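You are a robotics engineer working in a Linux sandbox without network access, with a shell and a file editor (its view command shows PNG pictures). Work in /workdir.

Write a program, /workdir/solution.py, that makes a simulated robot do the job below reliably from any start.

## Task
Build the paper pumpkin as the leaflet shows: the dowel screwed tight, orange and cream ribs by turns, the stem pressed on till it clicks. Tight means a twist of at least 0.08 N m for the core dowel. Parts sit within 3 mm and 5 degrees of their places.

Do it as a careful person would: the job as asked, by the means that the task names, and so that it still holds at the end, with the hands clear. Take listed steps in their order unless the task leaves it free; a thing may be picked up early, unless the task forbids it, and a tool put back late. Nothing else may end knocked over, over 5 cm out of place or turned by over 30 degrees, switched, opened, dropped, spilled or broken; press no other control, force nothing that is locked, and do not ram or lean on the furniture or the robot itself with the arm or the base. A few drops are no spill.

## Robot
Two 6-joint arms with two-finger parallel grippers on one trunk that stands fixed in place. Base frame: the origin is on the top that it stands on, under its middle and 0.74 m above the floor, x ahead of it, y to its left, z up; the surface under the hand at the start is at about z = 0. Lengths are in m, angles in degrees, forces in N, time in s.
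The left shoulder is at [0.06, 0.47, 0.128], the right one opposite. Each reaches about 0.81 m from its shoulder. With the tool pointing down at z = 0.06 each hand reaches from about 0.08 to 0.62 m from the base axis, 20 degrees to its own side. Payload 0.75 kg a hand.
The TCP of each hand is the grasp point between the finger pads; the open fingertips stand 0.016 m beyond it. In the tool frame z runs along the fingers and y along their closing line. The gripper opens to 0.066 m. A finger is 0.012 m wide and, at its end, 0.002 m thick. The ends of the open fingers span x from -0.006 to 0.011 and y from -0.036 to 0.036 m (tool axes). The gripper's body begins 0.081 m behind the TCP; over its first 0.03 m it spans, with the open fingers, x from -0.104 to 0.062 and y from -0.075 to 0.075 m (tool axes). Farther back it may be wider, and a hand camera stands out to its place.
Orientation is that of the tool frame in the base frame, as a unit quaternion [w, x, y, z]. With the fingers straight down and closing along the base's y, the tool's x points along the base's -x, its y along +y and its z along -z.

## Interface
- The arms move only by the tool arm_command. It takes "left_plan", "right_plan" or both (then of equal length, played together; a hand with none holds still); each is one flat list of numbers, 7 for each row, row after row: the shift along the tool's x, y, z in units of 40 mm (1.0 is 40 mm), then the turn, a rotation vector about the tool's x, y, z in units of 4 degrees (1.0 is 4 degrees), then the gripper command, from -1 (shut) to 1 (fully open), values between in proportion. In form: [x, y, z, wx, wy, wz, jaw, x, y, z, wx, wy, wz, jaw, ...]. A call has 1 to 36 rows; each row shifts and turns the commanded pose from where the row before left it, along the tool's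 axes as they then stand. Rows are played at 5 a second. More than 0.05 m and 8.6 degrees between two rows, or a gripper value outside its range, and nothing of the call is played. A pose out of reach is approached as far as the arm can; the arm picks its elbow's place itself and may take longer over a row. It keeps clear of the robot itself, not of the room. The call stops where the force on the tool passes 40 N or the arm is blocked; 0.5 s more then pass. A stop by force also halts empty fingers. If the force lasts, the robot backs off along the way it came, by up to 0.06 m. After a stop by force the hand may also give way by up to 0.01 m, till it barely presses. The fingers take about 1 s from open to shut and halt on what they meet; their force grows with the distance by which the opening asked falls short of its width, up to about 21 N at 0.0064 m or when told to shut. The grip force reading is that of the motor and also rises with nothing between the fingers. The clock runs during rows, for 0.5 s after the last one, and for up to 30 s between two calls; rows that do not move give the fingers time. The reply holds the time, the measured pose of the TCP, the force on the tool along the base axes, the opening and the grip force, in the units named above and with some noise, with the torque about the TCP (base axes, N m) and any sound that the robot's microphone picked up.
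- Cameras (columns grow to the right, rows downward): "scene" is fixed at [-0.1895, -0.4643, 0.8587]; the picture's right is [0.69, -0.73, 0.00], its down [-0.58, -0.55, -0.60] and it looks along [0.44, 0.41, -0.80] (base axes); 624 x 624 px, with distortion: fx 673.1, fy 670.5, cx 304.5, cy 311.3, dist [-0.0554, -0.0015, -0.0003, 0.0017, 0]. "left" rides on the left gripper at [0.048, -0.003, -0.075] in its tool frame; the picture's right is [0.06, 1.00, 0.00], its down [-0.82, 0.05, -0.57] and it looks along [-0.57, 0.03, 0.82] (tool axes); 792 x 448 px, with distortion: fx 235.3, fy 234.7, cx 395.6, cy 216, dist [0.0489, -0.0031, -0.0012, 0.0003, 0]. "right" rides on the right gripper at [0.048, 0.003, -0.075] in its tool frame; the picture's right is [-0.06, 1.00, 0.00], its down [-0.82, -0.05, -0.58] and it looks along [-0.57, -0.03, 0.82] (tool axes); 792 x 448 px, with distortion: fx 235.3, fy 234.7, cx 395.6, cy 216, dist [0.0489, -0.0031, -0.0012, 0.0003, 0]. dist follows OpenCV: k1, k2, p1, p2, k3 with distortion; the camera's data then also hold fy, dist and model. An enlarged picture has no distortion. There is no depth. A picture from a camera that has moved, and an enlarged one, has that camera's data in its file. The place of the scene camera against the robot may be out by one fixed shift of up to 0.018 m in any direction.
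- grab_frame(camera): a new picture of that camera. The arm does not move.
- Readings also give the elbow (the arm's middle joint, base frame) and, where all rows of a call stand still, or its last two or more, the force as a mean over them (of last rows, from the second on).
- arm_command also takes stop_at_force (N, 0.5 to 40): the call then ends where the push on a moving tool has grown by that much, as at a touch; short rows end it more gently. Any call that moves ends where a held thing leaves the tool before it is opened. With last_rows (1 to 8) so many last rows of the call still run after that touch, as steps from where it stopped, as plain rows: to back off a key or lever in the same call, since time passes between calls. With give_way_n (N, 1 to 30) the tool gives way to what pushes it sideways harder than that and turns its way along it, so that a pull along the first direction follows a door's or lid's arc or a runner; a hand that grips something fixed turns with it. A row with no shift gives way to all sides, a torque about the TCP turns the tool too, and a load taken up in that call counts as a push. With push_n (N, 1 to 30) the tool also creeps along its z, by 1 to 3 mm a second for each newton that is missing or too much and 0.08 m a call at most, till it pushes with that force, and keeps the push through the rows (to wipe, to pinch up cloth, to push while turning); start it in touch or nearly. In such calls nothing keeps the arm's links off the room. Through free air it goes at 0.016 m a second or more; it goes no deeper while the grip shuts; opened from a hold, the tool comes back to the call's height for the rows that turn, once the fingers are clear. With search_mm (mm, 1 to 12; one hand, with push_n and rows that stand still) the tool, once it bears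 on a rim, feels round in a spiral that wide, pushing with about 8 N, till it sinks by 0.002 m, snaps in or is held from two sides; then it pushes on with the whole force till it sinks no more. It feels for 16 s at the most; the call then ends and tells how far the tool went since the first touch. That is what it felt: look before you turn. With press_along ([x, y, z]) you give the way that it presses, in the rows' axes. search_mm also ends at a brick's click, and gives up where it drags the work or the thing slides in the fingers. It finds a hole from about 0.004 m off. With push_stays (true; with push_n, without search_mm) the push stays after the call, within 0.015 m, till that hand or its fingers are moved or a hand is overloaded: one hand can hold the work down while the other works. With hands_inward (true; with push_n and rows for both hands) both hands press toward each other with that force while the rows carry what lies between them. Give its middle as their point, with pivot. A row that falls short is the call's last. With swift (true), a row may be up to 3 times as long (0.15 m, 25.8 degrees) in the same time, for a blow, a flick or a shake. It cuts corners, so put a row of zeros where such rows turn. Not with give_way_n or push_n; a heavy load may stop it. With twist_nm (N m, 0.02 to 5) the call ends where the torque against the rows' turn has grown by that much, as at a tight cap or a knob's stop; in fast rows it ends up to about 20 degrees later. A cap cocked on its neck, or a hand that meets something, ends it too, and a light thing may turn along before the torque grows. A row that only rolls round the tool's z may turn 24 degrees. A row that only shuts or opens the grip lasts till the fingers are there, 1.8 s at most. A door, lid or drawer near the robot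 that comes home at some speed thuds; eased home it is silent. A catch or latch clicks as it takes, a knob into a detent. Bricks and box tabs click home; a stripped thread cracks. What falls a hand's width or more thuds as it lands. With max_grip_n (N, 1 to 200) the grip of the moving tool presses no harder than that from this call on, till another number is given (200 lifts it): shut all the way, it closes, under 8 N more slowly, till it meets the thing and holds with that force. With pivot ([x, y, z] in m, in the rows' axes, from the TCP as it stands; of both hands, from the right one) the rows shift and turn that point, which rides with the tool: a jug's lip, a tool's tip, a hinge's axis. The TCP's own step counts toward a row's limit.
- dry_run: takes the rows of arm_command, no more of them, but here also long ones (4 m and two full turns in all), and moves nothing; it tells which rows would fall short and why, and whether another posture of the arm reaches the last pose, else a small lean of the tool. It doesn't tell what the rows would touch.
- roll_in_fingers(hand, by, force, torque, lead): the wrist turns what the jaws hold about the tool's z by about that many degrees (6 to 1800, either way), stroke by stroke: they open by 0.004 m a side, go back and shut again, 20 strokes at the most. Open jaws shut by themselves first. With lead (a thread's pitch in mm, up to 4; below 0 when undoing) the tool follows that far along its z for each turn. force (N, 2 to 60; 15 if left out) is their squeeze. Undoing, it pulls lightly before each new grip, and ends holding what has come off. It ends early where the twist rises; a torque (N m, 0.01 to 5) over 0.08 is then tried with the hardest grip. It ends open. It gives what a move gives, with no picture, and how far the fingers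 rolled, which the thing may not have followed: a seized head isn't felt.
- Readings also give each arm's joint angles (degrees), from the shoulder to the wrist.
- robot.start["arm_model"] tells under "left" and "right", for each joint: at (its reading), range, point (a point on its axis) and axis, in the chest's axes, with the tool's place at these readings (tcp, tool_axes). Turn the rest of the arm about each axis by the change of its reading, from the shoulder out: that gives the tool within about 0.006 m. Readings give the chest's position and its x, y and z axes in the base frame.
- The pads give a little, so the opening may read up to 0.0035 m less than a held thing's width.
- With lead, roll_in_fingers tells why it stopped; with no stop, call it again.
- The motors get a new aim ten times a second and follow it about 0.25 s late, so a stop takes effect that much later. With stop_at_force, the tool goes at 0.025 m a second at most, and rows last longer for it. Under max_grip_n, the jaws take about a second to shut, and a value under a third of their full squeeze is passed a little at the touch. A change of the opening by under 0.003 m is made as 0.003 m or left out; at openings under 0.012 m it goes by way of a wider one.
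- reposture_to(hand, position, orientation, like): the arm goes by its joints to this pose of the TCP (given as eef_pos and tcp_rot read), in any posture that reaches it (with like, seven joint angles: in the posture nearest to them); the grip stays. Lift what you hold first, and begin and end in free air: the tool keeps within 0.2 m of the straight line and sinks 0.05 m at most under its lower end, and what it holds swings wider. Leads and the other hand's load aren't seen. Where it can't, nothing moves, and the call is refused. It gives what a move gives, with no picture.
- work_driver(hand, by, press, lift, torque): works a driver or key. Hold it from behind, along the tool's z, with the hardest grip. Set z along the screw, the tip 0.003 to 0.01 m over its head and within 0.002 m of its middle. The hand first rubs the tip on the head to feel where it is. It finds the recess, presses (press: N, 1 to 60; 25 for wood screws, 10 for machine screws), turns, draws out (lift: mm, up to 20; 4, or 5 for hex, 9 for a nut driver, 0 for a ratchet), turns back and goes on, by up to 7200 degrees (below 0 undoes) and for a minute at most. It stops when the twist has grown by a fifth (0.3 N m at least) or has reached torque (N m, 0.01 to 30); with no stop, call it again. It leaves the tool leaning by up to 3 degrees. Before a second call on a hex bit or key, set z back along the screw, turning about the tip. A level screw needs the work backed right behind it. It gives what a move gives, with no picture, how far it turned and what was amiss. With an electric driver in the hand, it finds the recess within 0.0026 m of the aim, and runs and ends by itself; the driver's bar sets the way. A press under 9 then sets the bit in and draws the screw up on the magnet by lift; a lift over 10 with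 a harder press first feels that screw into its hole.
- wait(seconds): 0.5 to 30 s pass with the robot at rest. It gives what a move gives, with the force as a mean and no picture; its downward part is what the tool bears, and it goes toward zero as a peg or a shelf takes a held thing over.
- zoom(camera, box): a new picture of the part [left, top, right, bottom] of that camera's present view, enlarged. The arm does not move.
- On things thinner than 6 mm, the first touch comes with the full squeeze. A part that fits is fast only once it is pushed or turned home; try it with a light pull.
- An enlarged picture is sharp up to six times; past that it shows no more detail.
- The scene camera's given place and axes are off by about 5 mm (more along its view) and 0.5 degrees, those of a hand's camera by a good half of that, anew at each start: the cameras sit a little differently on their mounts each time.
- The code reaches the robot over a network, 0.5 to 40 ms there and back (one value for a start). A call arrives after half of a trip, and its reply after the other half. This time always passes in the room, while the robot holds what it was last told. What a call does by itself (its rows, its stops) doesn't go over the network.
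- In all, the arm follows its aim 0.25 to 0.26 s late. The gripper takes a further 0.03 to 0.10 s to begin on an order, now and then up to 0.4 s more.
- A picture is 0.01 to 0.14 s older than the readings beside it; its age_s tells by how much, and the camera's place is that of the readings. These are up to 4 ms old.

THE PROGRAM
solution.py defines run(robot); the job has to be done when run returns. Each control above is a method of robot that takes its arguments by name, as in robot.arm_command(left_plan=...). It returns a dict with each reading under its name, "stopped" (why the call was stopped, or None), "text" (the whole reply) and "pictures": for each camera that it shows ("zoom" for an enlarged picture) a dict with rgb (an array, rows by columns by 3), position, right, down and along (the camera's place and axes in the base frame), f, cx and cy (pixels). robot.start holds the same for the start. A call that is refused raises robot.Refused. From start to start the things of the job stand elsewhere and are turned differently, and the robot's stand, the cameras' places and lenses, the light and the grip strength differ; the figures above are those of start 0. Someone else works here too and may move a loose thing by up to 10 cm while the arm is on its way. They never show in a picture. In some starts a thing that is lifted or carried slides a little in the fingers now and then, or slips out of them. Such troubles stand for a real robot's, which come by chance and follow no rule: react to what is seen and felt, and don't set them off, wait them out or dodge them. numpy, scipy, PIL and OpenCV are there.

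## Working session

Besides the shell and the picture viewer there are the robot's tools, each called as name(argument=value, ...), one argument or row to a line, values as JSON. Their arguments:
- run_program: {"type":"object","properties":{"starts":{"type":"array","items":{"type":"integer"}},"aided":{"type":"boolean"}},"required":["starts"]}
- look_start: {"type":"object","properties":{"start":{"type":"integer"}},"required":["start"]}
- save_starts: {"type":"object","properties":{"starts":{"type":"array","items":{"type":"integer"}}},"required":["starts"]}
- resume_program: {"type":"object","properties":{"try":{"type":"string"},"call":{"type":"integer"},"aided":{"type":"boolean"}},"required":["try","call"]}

Start 0 reads:
time: 0.0
left_eef_pos: [0.3526, 0.0361, 0.2138]
left_tcp_rot: [-0.004, 0.001, 1.0, 0.007]
left_ft_force: [-0.7, 0.4, -0.2]
left_ft_torque: [-0.03, 0.0, 0.0]
left_gripper_width: 0.066
left_grip_force: 0.0
left_joint angles: [56.0, 41.7, 0.0, 28.5, -0.1, 110.7, 55.9]
left_elbow: [0.1958, 0.2682, 0.3121]
right_eef_pos: [0.3866, -0.3643, 0.2615]
right_tcp_rot: [-0.004, -0.001, 1.0, -0.003]
right_ft_force: [-0.9, 0.0, -0.2]
right_ft_torque: [0.02, 0.0, 0.03]
right_gripper_width: 0.066
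right_grip_force: 0.1
right_joint angles: [18.0, -2.4, 0.0, 86.5, -0.1, 96.5, 17.8]
right_elbow: [0.1052, -0.4561, 0.43]
chest position: [-0.0, 0.0001, 0.128]
chest axes: [[1.0, 0.0, 0.0], [0.0, 1.0, 0.0], [0.0, 0.0, 1.0]]
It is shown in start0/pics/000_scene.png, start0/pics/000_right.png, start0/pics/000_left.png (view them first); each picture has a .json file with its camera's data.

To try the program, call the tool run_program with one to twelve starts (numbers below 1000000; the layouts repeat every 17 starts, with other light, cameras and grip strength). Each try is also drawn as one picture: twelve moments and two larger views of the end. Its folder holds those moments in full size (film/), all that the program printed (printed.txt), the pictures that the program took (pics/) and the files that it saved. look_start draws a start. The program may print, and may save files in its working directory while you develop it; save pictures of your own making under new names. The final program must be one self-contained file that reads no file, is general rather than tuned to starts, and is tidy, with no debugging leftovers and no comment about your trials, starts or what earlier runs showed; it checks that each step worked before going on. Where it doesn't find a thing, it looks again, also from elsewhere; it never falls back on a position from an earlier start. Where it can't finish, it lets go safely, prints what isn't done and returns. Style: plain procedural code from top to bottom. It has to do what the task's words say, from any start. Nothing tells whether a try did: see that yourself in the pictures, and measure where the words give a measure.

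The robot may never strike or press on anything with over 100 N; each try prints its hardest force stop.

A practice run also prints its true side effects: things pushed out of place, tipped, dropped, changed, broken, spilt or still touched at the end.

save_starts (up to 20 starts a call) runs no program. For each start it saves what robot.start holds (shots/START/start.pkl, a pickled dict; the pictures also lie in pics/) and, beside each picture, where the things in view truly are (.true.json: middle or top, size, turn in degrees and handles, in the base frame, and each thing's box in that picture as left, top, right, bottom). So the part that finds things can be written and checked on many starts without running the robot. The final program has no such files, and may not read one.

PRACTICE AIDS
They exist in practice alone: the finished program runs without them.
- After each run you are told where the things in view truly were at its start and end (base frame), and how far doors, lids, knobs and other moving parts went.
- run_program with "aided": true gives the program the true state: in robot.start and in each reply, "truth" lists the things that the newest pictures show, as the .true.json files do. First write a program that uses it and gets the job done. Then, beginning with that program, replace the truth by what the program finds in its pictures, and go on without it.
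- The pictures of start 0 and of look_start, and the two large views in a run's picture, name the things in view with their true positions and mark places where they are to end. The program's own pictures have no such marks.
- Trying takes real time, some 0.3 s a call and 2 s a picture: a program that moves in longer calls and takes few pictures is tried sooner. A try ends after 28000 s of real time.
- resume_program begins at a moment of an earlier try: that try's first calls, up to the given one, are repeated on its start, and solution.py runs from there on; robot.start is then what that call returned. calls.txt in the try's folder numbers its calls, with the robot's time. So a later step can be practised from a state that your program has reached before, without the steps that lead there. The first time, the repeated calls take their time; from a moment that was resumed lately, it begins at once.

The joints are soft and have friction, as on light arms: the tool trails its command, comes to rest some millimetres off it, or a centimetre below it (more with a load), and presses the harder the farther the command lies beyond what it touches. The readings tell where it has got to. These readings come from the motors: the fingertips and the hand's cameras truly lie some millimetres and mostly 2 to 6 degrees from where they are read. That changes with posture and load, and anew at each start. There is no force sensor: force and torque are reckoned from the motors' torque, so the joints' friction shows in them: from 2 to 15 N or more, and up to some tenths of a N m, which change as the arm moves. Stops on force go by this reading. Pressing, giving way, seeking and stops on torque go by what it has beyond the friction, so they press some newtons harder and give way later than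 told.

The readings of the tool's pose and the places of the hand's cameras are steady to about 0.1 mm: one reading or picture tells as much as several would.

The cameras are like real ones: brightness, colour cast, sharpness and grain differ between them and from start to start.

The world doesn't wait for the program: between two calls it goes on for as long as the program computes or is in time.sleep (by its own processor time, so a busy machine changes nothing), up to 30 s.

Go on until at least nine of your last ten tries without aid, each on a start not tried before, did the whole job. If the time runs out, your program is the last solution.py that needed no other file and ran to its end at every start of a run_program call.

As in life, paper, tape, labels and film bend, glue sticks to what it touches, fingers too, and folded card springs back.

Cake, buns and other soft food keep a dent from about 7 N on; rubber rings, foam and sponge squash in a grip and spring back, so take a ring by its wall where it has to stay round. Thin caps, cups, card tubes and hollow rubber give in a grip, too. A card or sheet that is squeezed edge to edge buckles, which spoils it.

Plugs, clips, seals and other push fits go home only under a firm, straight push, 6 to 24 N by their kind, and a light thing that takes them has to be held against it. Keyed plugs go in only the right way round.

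```bash
cd /workdir; ls -laR . | head -50; cat start0/pics/*.json; nproc; free -g; python3 -c "import cv2, scipy, numpy; print(cv2.__version__, scipy.__version__, numpy.__version__)"
```

```text
.:
total 16
drwxr-xr-x  4 agent agent 4096 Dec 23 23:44 .
drwxr-xr-x 22 root  root  4096 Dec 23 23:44 ..
drwxr-xr-x  2 agent agent 4096 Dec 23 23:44 pics
drwxr-xr-x  3 agent agent 4096 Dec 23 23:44 start0

./pics:
total 8
drwxr-xr-x 2 agent agent 4096 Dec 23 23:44 .
drwxr-xr-x 4 agent agent 4096 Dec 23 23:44 ..

./start0:
total 12
drwxr-xr-x 3 agent agent 4096 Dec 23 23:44 .
drwxr-xr-x 4 agent agent 4096 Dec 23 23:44 ..
drwxr-xr-x 2 agent agent 4096 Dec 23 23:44 pics

./start0/pics:
total 1608
drwxr-xr-x 2 agent agent   4096 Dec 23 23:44 .
drwxr-xr-x 3 agent agent   4096 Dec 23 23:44 ..
-rw-r--r-- 1 agent agent    274 Jan  1  1970 000_left.json
-rw-r--r-- 1 agent agent 553494 Jan  1  1970 000_left.png
-rw-r--r-- 1 agent agent    277 Jan  1  1970 000_right.json
-rw-r--r-- 1 agent agent 420394 Jan  1  1970 000_right.png
-rw-r--r-- 1 agent agent    279 Jan  1  1970 000_scene.json
-rw-r--r-- 1 agent agent 644743 Jan  1  1970 000_scene.png
{"position": [0.3058, 0.0315, 0.2896], "right": [-0.0578, 0.9982, 0.015], "down": [0.8217, 0.039, 0.5686], "along": [0.567, 0.0452, -0.8225], "f": 235.3, "cx": 395.6, "cy": 216.0, "fy": 234.7, "dist": [0.0489, -0.0031, -0.0012, 0.0003, 0], "model": "radial", "age_s": 0.034}{"position": [0.3394, -0.3615, 0.3378], "right": [0.0587, 0.9983, -0.004], "down": [0.8223, -0.0462, 0.5672], "along": [0.566, -0.0366, -0.8236], "f": 235.3, "cx": 395.6, "cy": 216.0, "fy": 234.7, "dist": [0.0489, -0.0031, -0.0012, 0.0003, 0], "model": "radial", "age_s": 0.02}{"position": [-0.1895, -0.4643, 0.8587], "right": [0.687, -0.7266, 0.0], "down": [-0.5803, -0.5487, -0.6018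], "along": [0.4373, 0.4135, -0.7986], "f": 673.1, "cx": 304.5, "cy": 311.3, "fy": 670.5, "dist": [-0.0554, -0.0015, -0.0003, 0.0017, 0], "model": "radial", "age_s": 0.084}2
               total        used        free      shared  buff/cache   available
Mem:               3           0           3           0           0           3
Swap:              0           0           0
4.12.0 1.16.1 2.3.5
```

View /workdir/start0/pics/000_scene.png

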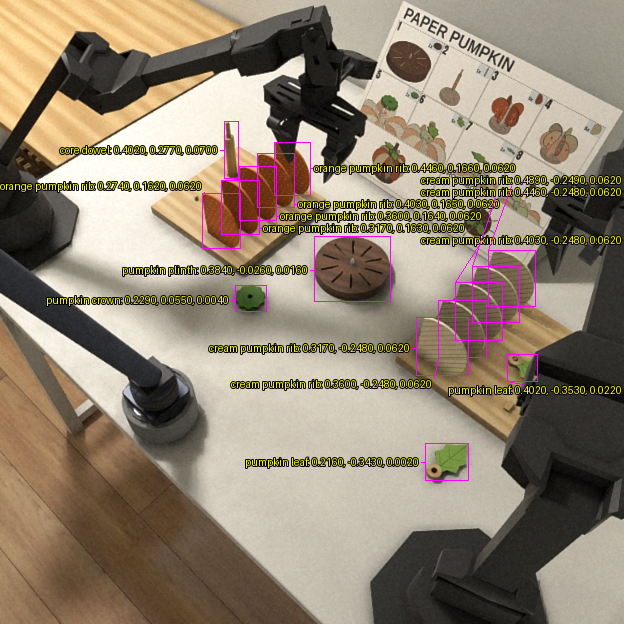

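View /workdir/start0/pics/000_right.png

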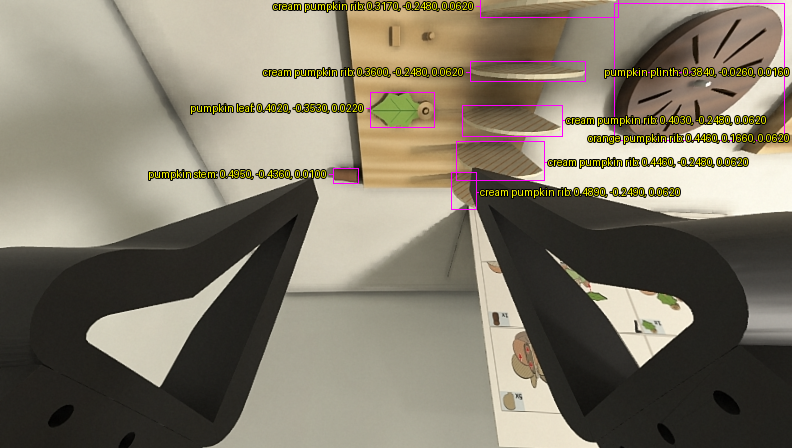

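View /workdir/start0/pics/000_left.png

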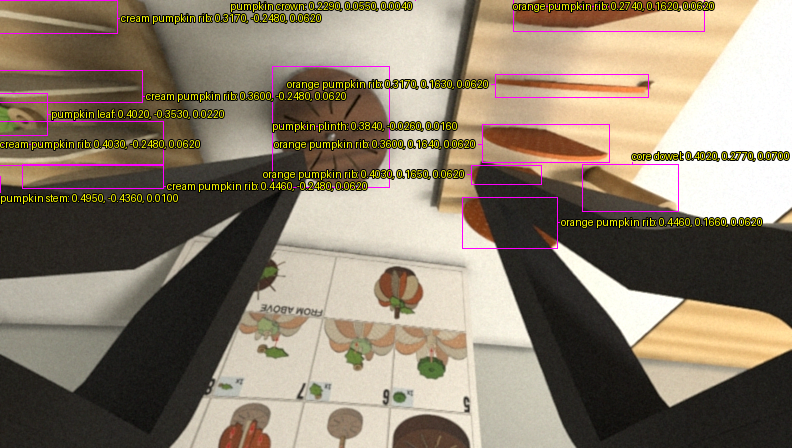

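save_starts(
  starts=[0,1,2,3,4,5,6,7,8,9,10,11,12,13,14,15,16],
)

```text
shots/0: start.pkl, pics/000_scene.true.json, pics/000_right.true.json, pics/000_left.true.json
shots/1: start.pkl, pics/000_scene.true.json, pics/000_right.true.json, pics/000_left.true.json
shots/2: start.pkl, pics/000_scene.true.json, pics/000_right.true.json, pics/000_left.true.json
shots/3: start.pkl, pics/000_scene.true.json, pics/000_right.true.json, pics/000_left.true.json
shots/4: start.pkl, pics/000_scene.true.json, pics/000_right.true.json, pics/000_left.true.json
shots/5: start.pkl, pics/000_scene.true.json, pics/000_right.true.json, pics/000_left.true.json
shots/6: start.pkl, pics/000_scene.true.json, pics/000_right.true.json, pics/000_left.true.json
shots/7: start.pkl, pics/000_scene.true.json, pics/000_right.true.json, pics/000_left.true.json
shots/8: start.pkl, pics/000_scene.true.json, pics/000_right.true.json, pics/000_left.true.json
shots/9: start.pkl, pics/000_scene.true.json, pics/000_right.true.json, pics/000_left.true.json
shots/10: start.pkl, pics/000_scene.true.json, pics/000_right.true.json, pics/000_left.true.json
shots/11: start.pkl, pics/000_scene.true.json, pics/000_right.true.json, pics/000_left.true.json
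shots/12: start.pkl, pics/000_scene.true.json, pics/000_right.true.json, pics/000_left.true.json
shots/13: start.pkl, pics/000_scene.true.json, pics/000_right.true.json, pics/000_left.true.json
shots/14: start.pkl, pics/000_scene.true.json, pics/000_right.true.json, pics/000_left.true.json
shots/15: start.pkl, pics/000_scene.true.json, pics/000_right.true.json, pics/000_left.true.json
shots/16: start.pkl, pics/000_scene.true.json, pics/000_right.true.json, pics/000_left.true.json
```

```bash
cd /workdir; cat > solution.py <<'E'
import numpy as np, pickle
from PIL import Image
def run(robot):
    s=robot.start
    print({k:v for k,v in s.items() if k not in('pictures',)})
    print([m for m in dir(robot) if not m.startswith('_')])
    for i,b in enumerate([[350,0,624,274],[370,20,490,140],[470,60,600,190],[350,70,470,190],[430,130,560,260],[300,220,400,320],[180,110,320,250],[410,240,550,380],[410,420,490,500],[220,270,280,330]]):
        r=robot.zoom(camera='scene',box=b)
        p=r['pictures']['zoom']
        print({k:v for k,v in p.items() if k!='rgb'}, p['rgb'].shape)
        Image.fromarray(p['rgb']).save(f'z{i}.png')
    print({k:v for k,v in r.items() if k not in('pictures',)})
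E
```

```text
(no output)
```

run_program(
  starts=[0],
  aided=true,
)

```text
start 0: the program ran to its end; ended at 3 s after 10 calls; force stops 0; side effects: none; picture: runs/002_start0/film.png
truly, at the start (base frame, m): pumpkin plinth middle [0.384, -0.026, 0.016], turned -70.0 degrees; orange pumpkin rib middle [0.274, 0.162, 0.062], turned -89.0 degrees; cream pumpkin rib middle [0.317, -0.248, 0.062], turned -90.0 degrees; orange pumpkin rib middle [0.317, 0.163, 0.062], turned -89.0 degrees; cream pumpkin rib middle [0.36, -0.248, 0.062], turned -90.0 degrees; orange pumpkin rib middle [0.36, 0.164, 0.062], turned -89.0 degrees; cream pumpkin rib middle [0.403, -0.248, 0.062], turned -90.0 degrees; orange pumpkin rib middle [0.403, 0.165, 0.062], turned -89.0 degrees; cream pumpkin rib middle [0.446, -0.248, 0.062], turned -90.0 degrees; orange pumpkin rib middle [0.446, 0.166, 0.062], turned -89.0 degrees; cream pumpkin rib middle [0.489, -0.249, 0.062], turned -90.0 degrees; pumpkin crown middle [0.229, 0.055, 0.004], turned -142.0 degrees; pumpkin leaf middle [0.216, -0.343, 0.002], turned -9.0 degrees; pumpkin leaf middle [0.402, -0.353, 0.022], turned -90.0 degrees; core dowel middle [0.402, 0.277, 0.07], turned 91.0 degrees; pumpkin stem middle [0.495, -0.436, 0.01], turned 177.0 degrees
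truly, at the end (base frame, m): pumpkin plinth middle [0.384, -0.026, 0.016], turned -70.0 degrees; orange pumpkin rib middle [0.274, 0.162, 0.062], turned -89.0 degrees; cream pumpkin rib middle [0.317, -0.248, 0.062], turned -90.0 degrees; orange pumpkin rib middle [0.317, 0.163, 0.062], turned -89.0 degrees; cream pumpkin rib middle [0.36, -0.248, 0.062], turned -90.0 degrees; orange pumpkin rib middle [0.36, 0.164, 0.062], turned -89.0 degrees; cream pumpkin rib middle [0.403, -0.248, 0.062], turned -90.0 degrees; orange pumpkin rib middle [0.403, 0.165, 0.062], turned -89.0 degrees; cream pumpkin rib middle [0.446, -0.248, 0.062], turned -90.0 degrees; orange pumpkin rib middle [0.446, 0.166, 0.062], turned -89.0 degrees; cream pumpkin rib middle [0.489, -0.249, 0.062], turned -90.0 degrees; pumpkin crown middle [0.229, 0.055, 0.004], turned -142.0 degrees; pumpkin leaf middle [0.216, -0.343, 0.002], turned -9.0 degrees; pumpkin leaf middle [0.402, -0.353, 0.022], turned -90.0 degrees; core dowel middle [0.402, 0.277, 0.07], turned 91.0 degrees; pumpkin stem middle [0.495, -0.436, 0.01], turned 177.0 degrees
e, 'text': '10.34 times; it has an f, cx and cy of its own', '10.34 times; it has an f, cx and cy of its own': '', 'truth': [{'name': 'pumpkin plinth', 'centre': [0.384, -0.026, 0.016], 'size': [0.124, 0.124, 0.032], 'yaw': -70.0, 'tilt': 0, 'foot_top_z': [0.0, 0.032]}, {'name': 'orange pumpkin rib', 'centre': [0.274, 0.162, 0.062], 'size': [0.079, 0.003, 0.114], 'yaw': -89.0, 'tilt': 0, 'foot_top_z': [0.005, 0.119]}, {'name': 'cream pumpkin rib', 'centre': [0.317, -0.248, 0.062], 'size': [0.079, 0.003, 0.114], 'yaw': -90.0, 'tilt': 0, 'foot_top_z': [0.005, 0.119]}, {'name': 'orange pumpkin rib', 'centre': [0.317, 0.163, 0.062], 'size': [0.079, 0.003, 0.114],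 'yaw': -89.0, 'tilt': 0, 'foot_top_z': [0.005, 0.119]}, {'name': 'cream pumpkin rib', 'centre': [0.36, -0.248, 0.062], 'size': [0.079, 0.003, 0.114], 'yaw': -90.0, 'tilt': 0, 'foot_top_z': [0.005, 0.119]}, {'name': 'orange pumpkin rib', 'centre': [0.36, 0.164, 0.062], 'size': [0.079, 0.003, 0.114], 'yaw': -89.0, 'tilt': 0, 'foot_top_z': [0.005, 0.119]}, {'name': 'cream pumpkin rib', 'centre': [0.403, -0.248, 0.062], 'size': [0.079, 0.003, 0.114], 'yaw': -90.0, 'tilt': 0, 'foot_top_z': [0.005, 0.119]}, {'name': 'orange pumpkin rib', 'centre': [0.403, 0.165, 0.062], 'size': [0.079, 0.003, 0.114], 'yaw': -89.0, 'tilt': 0, 'foot_top_z': [0.005, 0.119]}, {'name': 'cream pumpkin rib', 'centre': [0.446, -0.248, 0.062], 'size': [0.079, 0.003, 0.114], 'yaw': -90.0, 'tilt': 0, 'foot_top_z': [0.005, 0.119]}, {'name': 'orange pumpkin rib', 'centre': [0.446, 0.166, 0.062], 'size': [0.079, 0.003, 0.114], 'yaw': -89.0, 'tilt': 0, 'foot_top_z': [0.005, 0.119]}, {'name': 'cream pumpkin rib', 'centre': [0.489, -0.249, 0.062], 'size': [0.079, 0.003, 0.114], 'yaw': -90.0, 'tilt': 0, 'foot_top_z': [0.005, 0.119]}, {'name': 'pumpkin crown', 'centre': [0.229, 0.055, 0.004], 'size': [0.049, 0.049, 0.008], 'yaw': -142.0, 'tilt': 0, 'foot_top_z': [0.0, 0.008]}, {'name': 'pumpkin leaf', 'centre': [0.216, -0.343, 0.002], 'size': [0.077, 0.04, 0.008], 'yaw': -9.0, 'tilt': 5, 'foot_top_z': [-0.005, 0.01]}, {'name': 'pumpkin leaf', 'centre': [0.402, -0.353, 0.022], 'size': [0.077, 0.04, 0.008], 'yaw': -90.0, 'tilt': 0, 'foot_top_z': [0.018, 0.026]}, {'name': 'core dowel', 'centre': [0.402, 0.277, 0.07], 'size': [0.018, 0.018, 0.132], 'yaw': 91.0, 'tilt': 0, 'foot_top_z': [0.004, 0.136]}, {'name': 'pumpkin stem', 'centre': [0.495, -0.436, 0.01], 'size': [0.02, 0.02, 0.034], 'yaw': 177.0, 'tilt': 92, 'foot_top_z':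 [-0.004, 0.024]}]}
```

```bash
cd /workdir; ls -R runs/002_start0 | head -80; cut -c1-3500 runs/002_start0/printed.txt | head -14
```

```text
runs/002_start0:
calls.txt
film
film.png
pics
printed.txt
solution.py
z0.png
z1.png
z2.png
z3.png
z4.png
z5.png
z6.png
z7.png
z8.png
z9.png

runs/002_start0/film:
00_0s.png
01_0s.png
02_0s.png
03_0s.png
04_0s.png
05_0s.png
06_3s.png
07_3s.png
08_3s.png
09_3s.png
10_3s.png
11_3s.png

runs/002_start0/pics:
000_left.json
000_left.png
000_right.json
000_right.png
000_scene.json
000_scene.png
001_zoom.json
001_zoom.png
002_zoom.json
002_zoom.png
003_zoom.json
003_zoom.png
004_zoom.json
004_zoom.png
005_zoom.json
005_zoom.png
006_zoom.json
006_zoom.png
007_zoom.json
007_zoom.png
008_zoom.json
008_zoom.png
009_zoom.json
009_zoom.png
010_zoom.json
010_zoom.png
{'stopped': None, 'text': 'time: 0.0\nleft_eef_pos: [0.3526, 0.0361, 0.2138]\nleft_tcp_rot: [-0.004, 0.001, 1.0, 0.007]\nleft_ft_force: [-0.7, 0.4, -0.2]\nleft_ft_torque: [-0.03, 0.0, 0.0]\nleft_gripper_width: 0.066\nleft_grip_force: 0.0\nleft_joint angles: [56.0, 41.7, 0.0, 28.5, -0.1, 110.7, 55.9]\nleft_elbow: [0.1958, 0.2682, 0.3121]\nright_eef_pos: [0.3866, -0.3643, 0.2615]\nright_tcp_rot: [-0.004, -0.001, 1.0, -0.003]\nright_ft_force: [-0.9, 0.0, -0.2]\nright_ft_torque: [0.02, 0.0, 0.03]\nright_gripper_width: 0.066\nright_grip_force: 0.1\nright_joint angles: [18.0, -2.4, 0.0, 86.5, -0.1, 96.5, 17.8]\nright_elbow: [0.1052, -0.4561, 0.43]\nchest position: [-0.0, 0.0001, 0.128]\nchest axes: [[1.0, 0.0, 0.0], [0.0, 1.0, 0.0], [0.0, 0.0, 1.0]]', 'time': 0.0, 'left_eef_pos': [0.3526, 0.0361, 0.2138], 'left_tcp_rot': [-0.004, 0.001, 1.0, 0.007], 'left_ft_force': [-0.7, 0.4, -0.2], 'left_ft_torque': [-0.03, 0.0, 0.0], 'left_gripper_width': 0.066, 'left_grip_force': 0.0, 'left_joint angles':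 [56.0, 41.7, 0.0, 28.5, -0.1, 110.7, 55.9], 'left_elbow': [0.1958, 0.2682, 0.3121], 'right_eef_pos': [0.3866, -0.3643, 0.2615], 'right_tcp_rot': [-0.004, -0.001, 1.0, -0.003], 'right_ft_force': [-0.9, 0.0, -0.2], 'right_ft_torque': [0.02, 0.0, 0.03], 'right_gripper_width': 0.066, 'right_grip_force': 0.1, 'right_joint angles': [18.0, -2.4, 0.0, 86.5, -0.1, 96.5, 17.8], 'right_elbow': [0.1052, -0.4561, 0.43], 'chest position': [-0.0, 0.0001, 0.128], 'chest axes': [[1.0, 0.0, 0.0], [0.0, 1.0, 0.0], [0.0, 0.0, 1.0]], 'truth': [{'name': 'pumpkin plinth', 'centre': [0.384, -0.026, 0.016], 'size': [0.124, 0.124, 0.032], 'yaw': -70.0, 'tilt': 0, 'foot_top_z': [0.0, 0.032]}, {'name': 'orange pumpkin rib', 'centre': [0.274, 0.162, 0.062], 'size': [0.079, 0.003, 0.114], 'yaw': -89.0, 'tilt': 0, 'foot_top_z': [0.005, 0.119]}, {'name': 'cream pumpkin rib', 'centre': [0.317, -0.248, 0.062], 'size': [0.079, 0.003, 0.114], 'yaw': -90.0, 'tilt': 0, 'foot_top_z': [0.005, 0.119]}, {'name': 'orange pumpkin rib', 'centre': [0.317, 0.163, 0.062], 'size': [0.079, 0.003, 0.114], 'yaw': -89.0, 'tilt': 0, 'foot_top_z': [0.005, 0.119]}, {'name': 'cream pumpkin rib', 'centre': [0.36, -0.248, 0.062], 'size': [0.079, 0.003, 0.114], 'yaw': -90.0, 'tilt': 0, 'foot_top_z': [0.005, 0.119]}, {'name': 'orange pumpkin rib', 'centre': [0.36, 0.164, 0.062], 'size': [0.079, 0.003, 0.114], 'yaw': -89.0, 'tilt': 0, 'foot_top_z': [0.005, 0.119]}, {'name': 'cream pumpkin rib', 'centre': [0.403, -0.248, 0.062], 'size': [0.079, 0.003, 0.114], 'yaw': -90.0, 'tilt': 0, 'foot_top_z': [0.005, 0.119]}, {'name': 'orange pumpkin rib', 'centre': [0.403, 0.165, 0.062], 'size': [0.079, 0.003, 0.114], 'yaw': -89.0, 'tilt': 0, 'foot_top_z': [0.005, 0.119]}, {'name': 'cream pumpkin rib', 'centre': [0.446, -0.248, 0.062], 'size':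 [0.079, 0.003, 0.114], 'yaw': -90.0, 'tilt': 0, 'foot_top_z': [0.005, 0.119]}, {'name': 'orange pumpkin rib', 'centre': [0.446, 0.166, 0.062], 'size': [0.079, 0.003, 0.114], 'yaw': -89.0, 'tilt': 0, 'foot_top_z': [0.005, 0.119]}, {'name': 'cream pumpkin rib', 'centre': [0.489, -0.249, 0.062], 'size': [0.079, 0.003, 0.114], 'yaw': -90.0, 'tilt': 0, 'foot_top_z': [0.005, 0.119]}, {'name': 'pumpkin crown', 'centre': [0.229, 0.055, 0.004], 'size': [0.049, 0.049, 0.008], 'yaw': -142.0, 'tilt': 0, 'foot_top_z': [0.0, 0.008]}, {'name': 'pumpkin leaf', 'centre': [0.216, -0.343, 0.002], 'size': [0.077, 0.04, 0.008], 'yaw': -9.0, 'tilt': 5, 'foot_top_z': [-0.005, 0.01]}, {'name': 'pumpkin leaf', 
['Refused', 'start']
{'position': array([-0.1895, -0.4643,  0.8587]), 'right': array([ 0.687 , -0.7266,  0.    ]), 'down': array([-0.5803, -0.5487, -0.6018]), 'along': array([ 0.4373,  0.4135, -0.7986]), 'f': 1486.2, 'cx': -99.2, 'cy': 706.6, 'age_s': 0.088} (624, 624, 3)
{'position': array([-0.1895, -0.4643,  0.8587]), 'right': array([ 0.687 , -0.7266,  0.    ]), 'down': array([-0.5803, -0.5487, -0.6018]), 'along': array([ 0.4373,  0.4135, -0.7986]), 'f': 3389.4, 'cx': -326.4, 'cy': 1493.0, 'age_s': 0.082} (624, 624, 3)
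{'position': array([-0.1895, -0.4643,  0.8587]), 'right': array([ 0.687 , -0.7266,  0.    ]), 'down': array([-0.5803, -0.5487, -0.6018]), 'along': array([ 0.4373,  0.4135, -0.7986]), 'f': 3123.3, 'cx': -770.5, 'cy': 1191.1, 'age_s': 0.086} (624, 624, 3)
{'position': array([-0.1895, -0.4643,  0.8587]), 'right': array([ 0.687 , -0.7266,  0.    ]), 'down': array([-0.5803, -0.5487, -0.6018]), 'along': array([ 0.4373,  0.4135, -0.7986]), 'f': 3426.5, 'cx': -228.9, 'cy': 1244.9, 'age_s': 0.071} (624, 624, 3)
{'position': array([-0.1895, -0.4643,  0.8587]), 'right': array([ 0.687 , -0.7266,  0.    ]), 'down': array([-0.5803, -0.5487, -0.6018]), 'along': array([ 0.4373,  0.4135, -0.7986]), 'f': 3172.8, 'cx': -592.5, 'cy': 867.2, 'age_s': 0.055} (624, 624, 3)
{'position': array([-0.1895, -0.4643,  0.8587]), 'right': array([ 0.687 , -0.7266,  0.    ]), 'down': array([-0.5803, -0.5487, -0.6018]), 'along': array([ 0.4373,  0.4135, -0.7986]), 'f': 4177.5, 'cx': 29.3, 'cy': 569.9, 'age_s': 0.1} (624, 624, 3)
{'position': array([-0.1895, -0.4643,  0.8587]), 'right': array([ 0.687 , -0.7266,  0.    ]), 'down': array([-0.5803, -0.5487, -0.6018]), 'along': array([ 0.4373,  0.4135, -0.7986]), 'f': 2957.5, 'cx': 553.8, 'cy': 894.5, 'age_s': 0.108} (624, 624, 3)
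{'position': array([-0.1895, -0.4643,  0.8587]), 'right': array([ 0.687 , -0.7266,  0.    ]), 'down': array([-0.5803, -0.5487, -0.6018]), 'along': array([ 0.4373,  0.4135, -0.7986]), 'f': 2968.0, 'cx': -465.6, 'cy': 317.6, 'age_s': 0.076} (624, 624, 3)
{'position': array([-0.1895, -0.4643,  0.8587]), 'right': array([ 0.687 , -0.7266,  0.    ]), 'down': array([-0.5803, -0.5487, -0.6018]), 'along': array([ 0.4373,  0.4135, -0.7986]), 'f': 5146.7, 'cx': -806.7, 'cy': -836.8, 'age_s': 0.09} (624, 624, 3)
{'position': array([-0.1895, -0.4643,  0.8587]), 'right': array([ 0.687 , -0.7266,  0.    ]), 'down': array([-0.5803, -0.5487, -0.6018]), 'along': array([ 0.4373,  0.4135, -0.7986]), 'f': 6962.5, 'cx': 876.5, 'cy': 429.8, 'age_s': 0.062} (624, 624, 3)
{'stopped': None, 'text': '10.34 times; it has an f, cx and cy of its own', '10.34 times; it has an f, cx and cy of its own': '', 'truth': [{'name': 'pumpkin plinth', 'centre': [0.384, -0.026, 0.016], 'size': [0.124, 0.124, 0.032], 'yaw': -70.0, 'tilt': 0, 'foot_top_z': [0.0, 0.032]}, {'name': 'orange pumpkin rib', 'centre': [0.274, 0.162, 0.062], 'size': [0.079, 0.003, 0.114], 'yaw': -89.0, 'tilt': 0, 'foot_top_z': [0.005, 0.119]}, {'name': 'cream pumpkin rib', 'centre': [0.317, -0.248, 0.062], 'size': [0.079, 0.003, 0.114], 'yaw': -90.0, 'tilt': 0, 'foot_top_z': [0.005, 0.119]}, {'name': 'orange pumpkin rib', 'centre': [0.317, 0.163, 0.062], 'size': [0.079, 0.003, 0.114], 'yaw': -89.0, 'tilt': 0, 'foot_top_z': [0.005, 0.119]}, {'name': 'cream pumpkin rib', 'centre': [0.36, -0.248, 0.062], 'size': [0.079, 0.003, 0.114], 'yaw': -90.0, 'tilt': 0, 'foot_top_z': [0.005, 0.119]}, {'name': 'orange pumpkin rib', 'centre': [0.36, 0.164, 0.062], 'size': [0.079, 0.003, 0.114], 'yaw': -89.0, 'tilt': 0, 'foot_top_z': [0.005, 0.119]}, {'name':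 'cream pumpkin rib', 'centre': [0.403, -0.248, 0.062], 'size': [0.079, 0.003, 0.114], 'yaw': -90.0, 'tilt': 0, 'foot_top_z': [0.005, 0.119]}, {'name': 'orange pumpkin rib', 'centre': [0.403, 0.165, 0.062], 'size': [0.079, 0.003, 0.114], 'yaw': -89.0, 'tilt': 0, 'foot_top_z': [0.005, 0.119]}, {'name': 'cream pumpkin rib', 'centre': [0.446, -0.248, 0.062], 'size': [0.079, 0.003, 0.114], 'yaw': -90.0, 'tilt': 0, 'foot_top_z': [0.005, 0.119]}, {'name': 'orange pumpkin rib', 'centre': [0.446, 0.166, 0.062], 'size': [0.079, 0.003, 0.114], 'yaw': -89.0, 'tilt': 0, 'foot_top_z': [0.005, 0.119]}, {'name': 'cream pumpkin rib', 'centre': [0.489, -0.249, 0.062], 'size': [0.079, 0.003, 0.114], 'yaw': -90.0, 'tilt': 0, 'foot_top_z': [0.005, 0.119]}, {'name': 'pumpkin crown', 'centre': [0.229, 0.055, 0.004], 'size': [0.049, 0.049, 0.008], 'yaw': -142.0, 'tilt': 0, 'foot_top_z': [0.0, 0.008]}, {'name': 'pumpkin leaf', 'centre': [0.216, -0.343, 0.002], 'size': [0.077, 0.04, 0.008], 'yaw': -9.0, 'tilt': 5, 'foot_top_z': [-0.005, 0.01]}, {'name': 'pumpkin leaf', 'centre': [0.402, -0.353, 0.022], 'size': [0.077, 0.04, 0.008], 'yaw': -90.0, 'tilt': 0, 'foot_top_z': [0.018, 0.026]}, {'name': 'core dowel', 'centre': [0.402, 0.277, 0.07], 'size': [0.018, 0.018, 0.132], 'yaw': 91.0, 'tilt': 0, 'foot_top_z': [0.004, 0.136]}, {'name': 'pumpkin stem', 'centre': [0.495, -0.436, 0.01], 'size': [0.02, 0.02, 0.034], 'yaw': 177.0, 'tilt': 92, 'foot_top_z': [-0.004, 0.024]}]}
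```

View /workdir/runs/002_start0/z0.png

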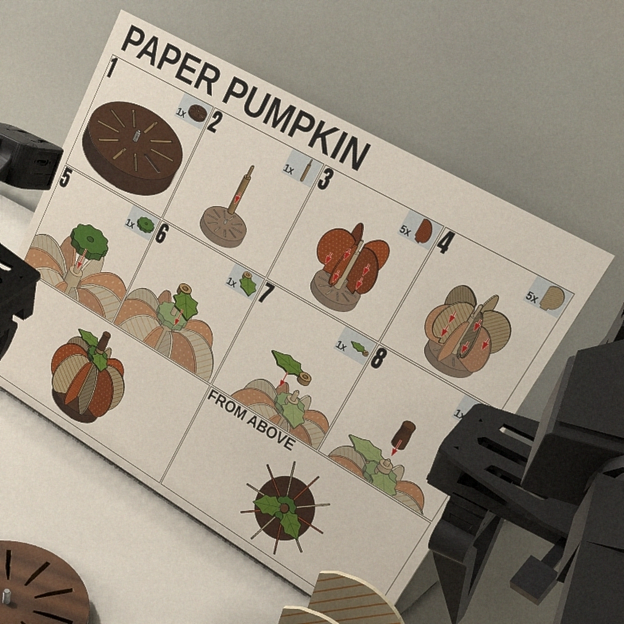

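```bash
cd /workdir; cat > mont.py <<'E'
import sys
from PIL import Image
def mont(files,out,cols=2,scale=1.0):
    ims=[Image.open(f).convert('RGB') for f in files]
    w=max(i.width for i in ims);h=max(i.height for i in ims)
    rows=(len(ims)+cols-1)//cols
    M=Image.new('RGB',(w*cols,h*rows))
    for k,i in enumerate(ims): M.paste(i,((k%cols)*w,(k//cols)*h))
    if scale!=1: M=M.resize((int(M.width*scale),int(M.height*scale)),Image.LANCZOS)
    M.save(out)
if __name__=='__main__':
    mont(sys.argv[4:],sys.argv[1],int(sys.argv[2]),float(sys.argv[3]))
E
mkdir -p v; R=runs/002_start0; python3 mont.py v/a.png 2 1 $R/z1.png $R/z2.png $R/z3.png $R/z4.png;  python3 mont.py v/b.png 3 1 $R/z5.png $R/z6.png $R/z7.png $R/z8.png $R/z9.png; python3 -c "
import pickle;s=pickle.load(open('shots/0/start.pkl','rb'));print(s.keys());print(s['arm_model'])"
```

```text
dict_keys(['stopped', 'text', 'time', 'left_eef_pos', 'left_tcp_rot', 'left_ft_force', 'left_ft_torque', 'left_gripper_width', 'left_grip_force', 'left_joint angles', 'left_elbow', 'right_eef_pos', 'right_tcp_rot', 'right_ft_force', 'right_ft_torque', 'right_gripper_width', 'right_grip_force', 'right_joint angles', 'right_elbow', 'chest position', 'chest axes', 'pictures', 'arm_model'])
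{'left': {'at': [56.01, 41.71, 0.0, 28.54, -0.05, 110.65, 55.86], 'range': [[-175.0, 175.0], [-104.0, 70.0], [0.0, 0.0], [2.0, 178.0], [-175.0, 175.0], [-105.0, 126.0], [-175.0, 175.0]], 'point': [[0.06, 0.47, -0.048], [0.06, 0.47, 0.0], [0.06, 0.47, 0.0], [0.1964, 0.2676, 0.1844], [0.3017, 0.1116, 0.252], [0.3543, 0.0335, 0.2858], [0.3534, 0.0349, 0.181]], 'axis': [[0.0, 0.0, -1.0], [0.8291, 0.559, 0.0], [0.0, 0.0, 0.0], [0.8291, 0.559, 0.0], [-0.5261, 0.7804, -0.3379], [0.829, 0.5593, 0.0009], [0.0081, -0.0135, 0.9999]], 'slides': [False, False, False, False, False, False, False], 'tcp': [0.3527, 0.0362, 0.086], 'tool_axes': [[-1.0, 0.0016, 0.0073], [0.0017, 0.9999, 0.0135], [-0.0073, 0.0135, -0.9999]]}, 'right': {'at': [17.97, -2.42, 0.0, 86.5, -0.1, 96.52, 17.82], 'range': [[-175.0, 175.0], [-104.0, 70.0], [0.0, 0.0], [2.0, 178.0], [-175.0, 175.0], [-105.0, 126.0], [-175.0, 175.0]], 'point': [[0.06, -0.47, -0.048], [0.06, -0.47, 0.0], [0.06, -0.47, 0.0], [0.1045, -0.4555, 0.3023], [0.2938, -0.3942, 0.3229], [0.3884, -0.3635, 0.3332], [0.3874, -0.364, 0.2285]], 'axis': [[0.0, 0.0, 1.0], [-0.3086, 0.9512, 0.0], [0.0, 0.0, 0.0], [-0.3086, 0.9512, 0.0], [0.9461, 0.3069, 0.1032], [-0.3084, 0.9513, -0.0017], [-0.0094, -0.0048, -0.9999]], 'slides': [False, False, False, False, False, False, False], 'tcp': [0.3866, -0.3644, 0.1335], 'tool_axes': [[-1.0, -0.0017, 0.0086], [-0.0018, 1.0, -0.0048], [-0.0086, -0.0048, -1.0]]}}
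```

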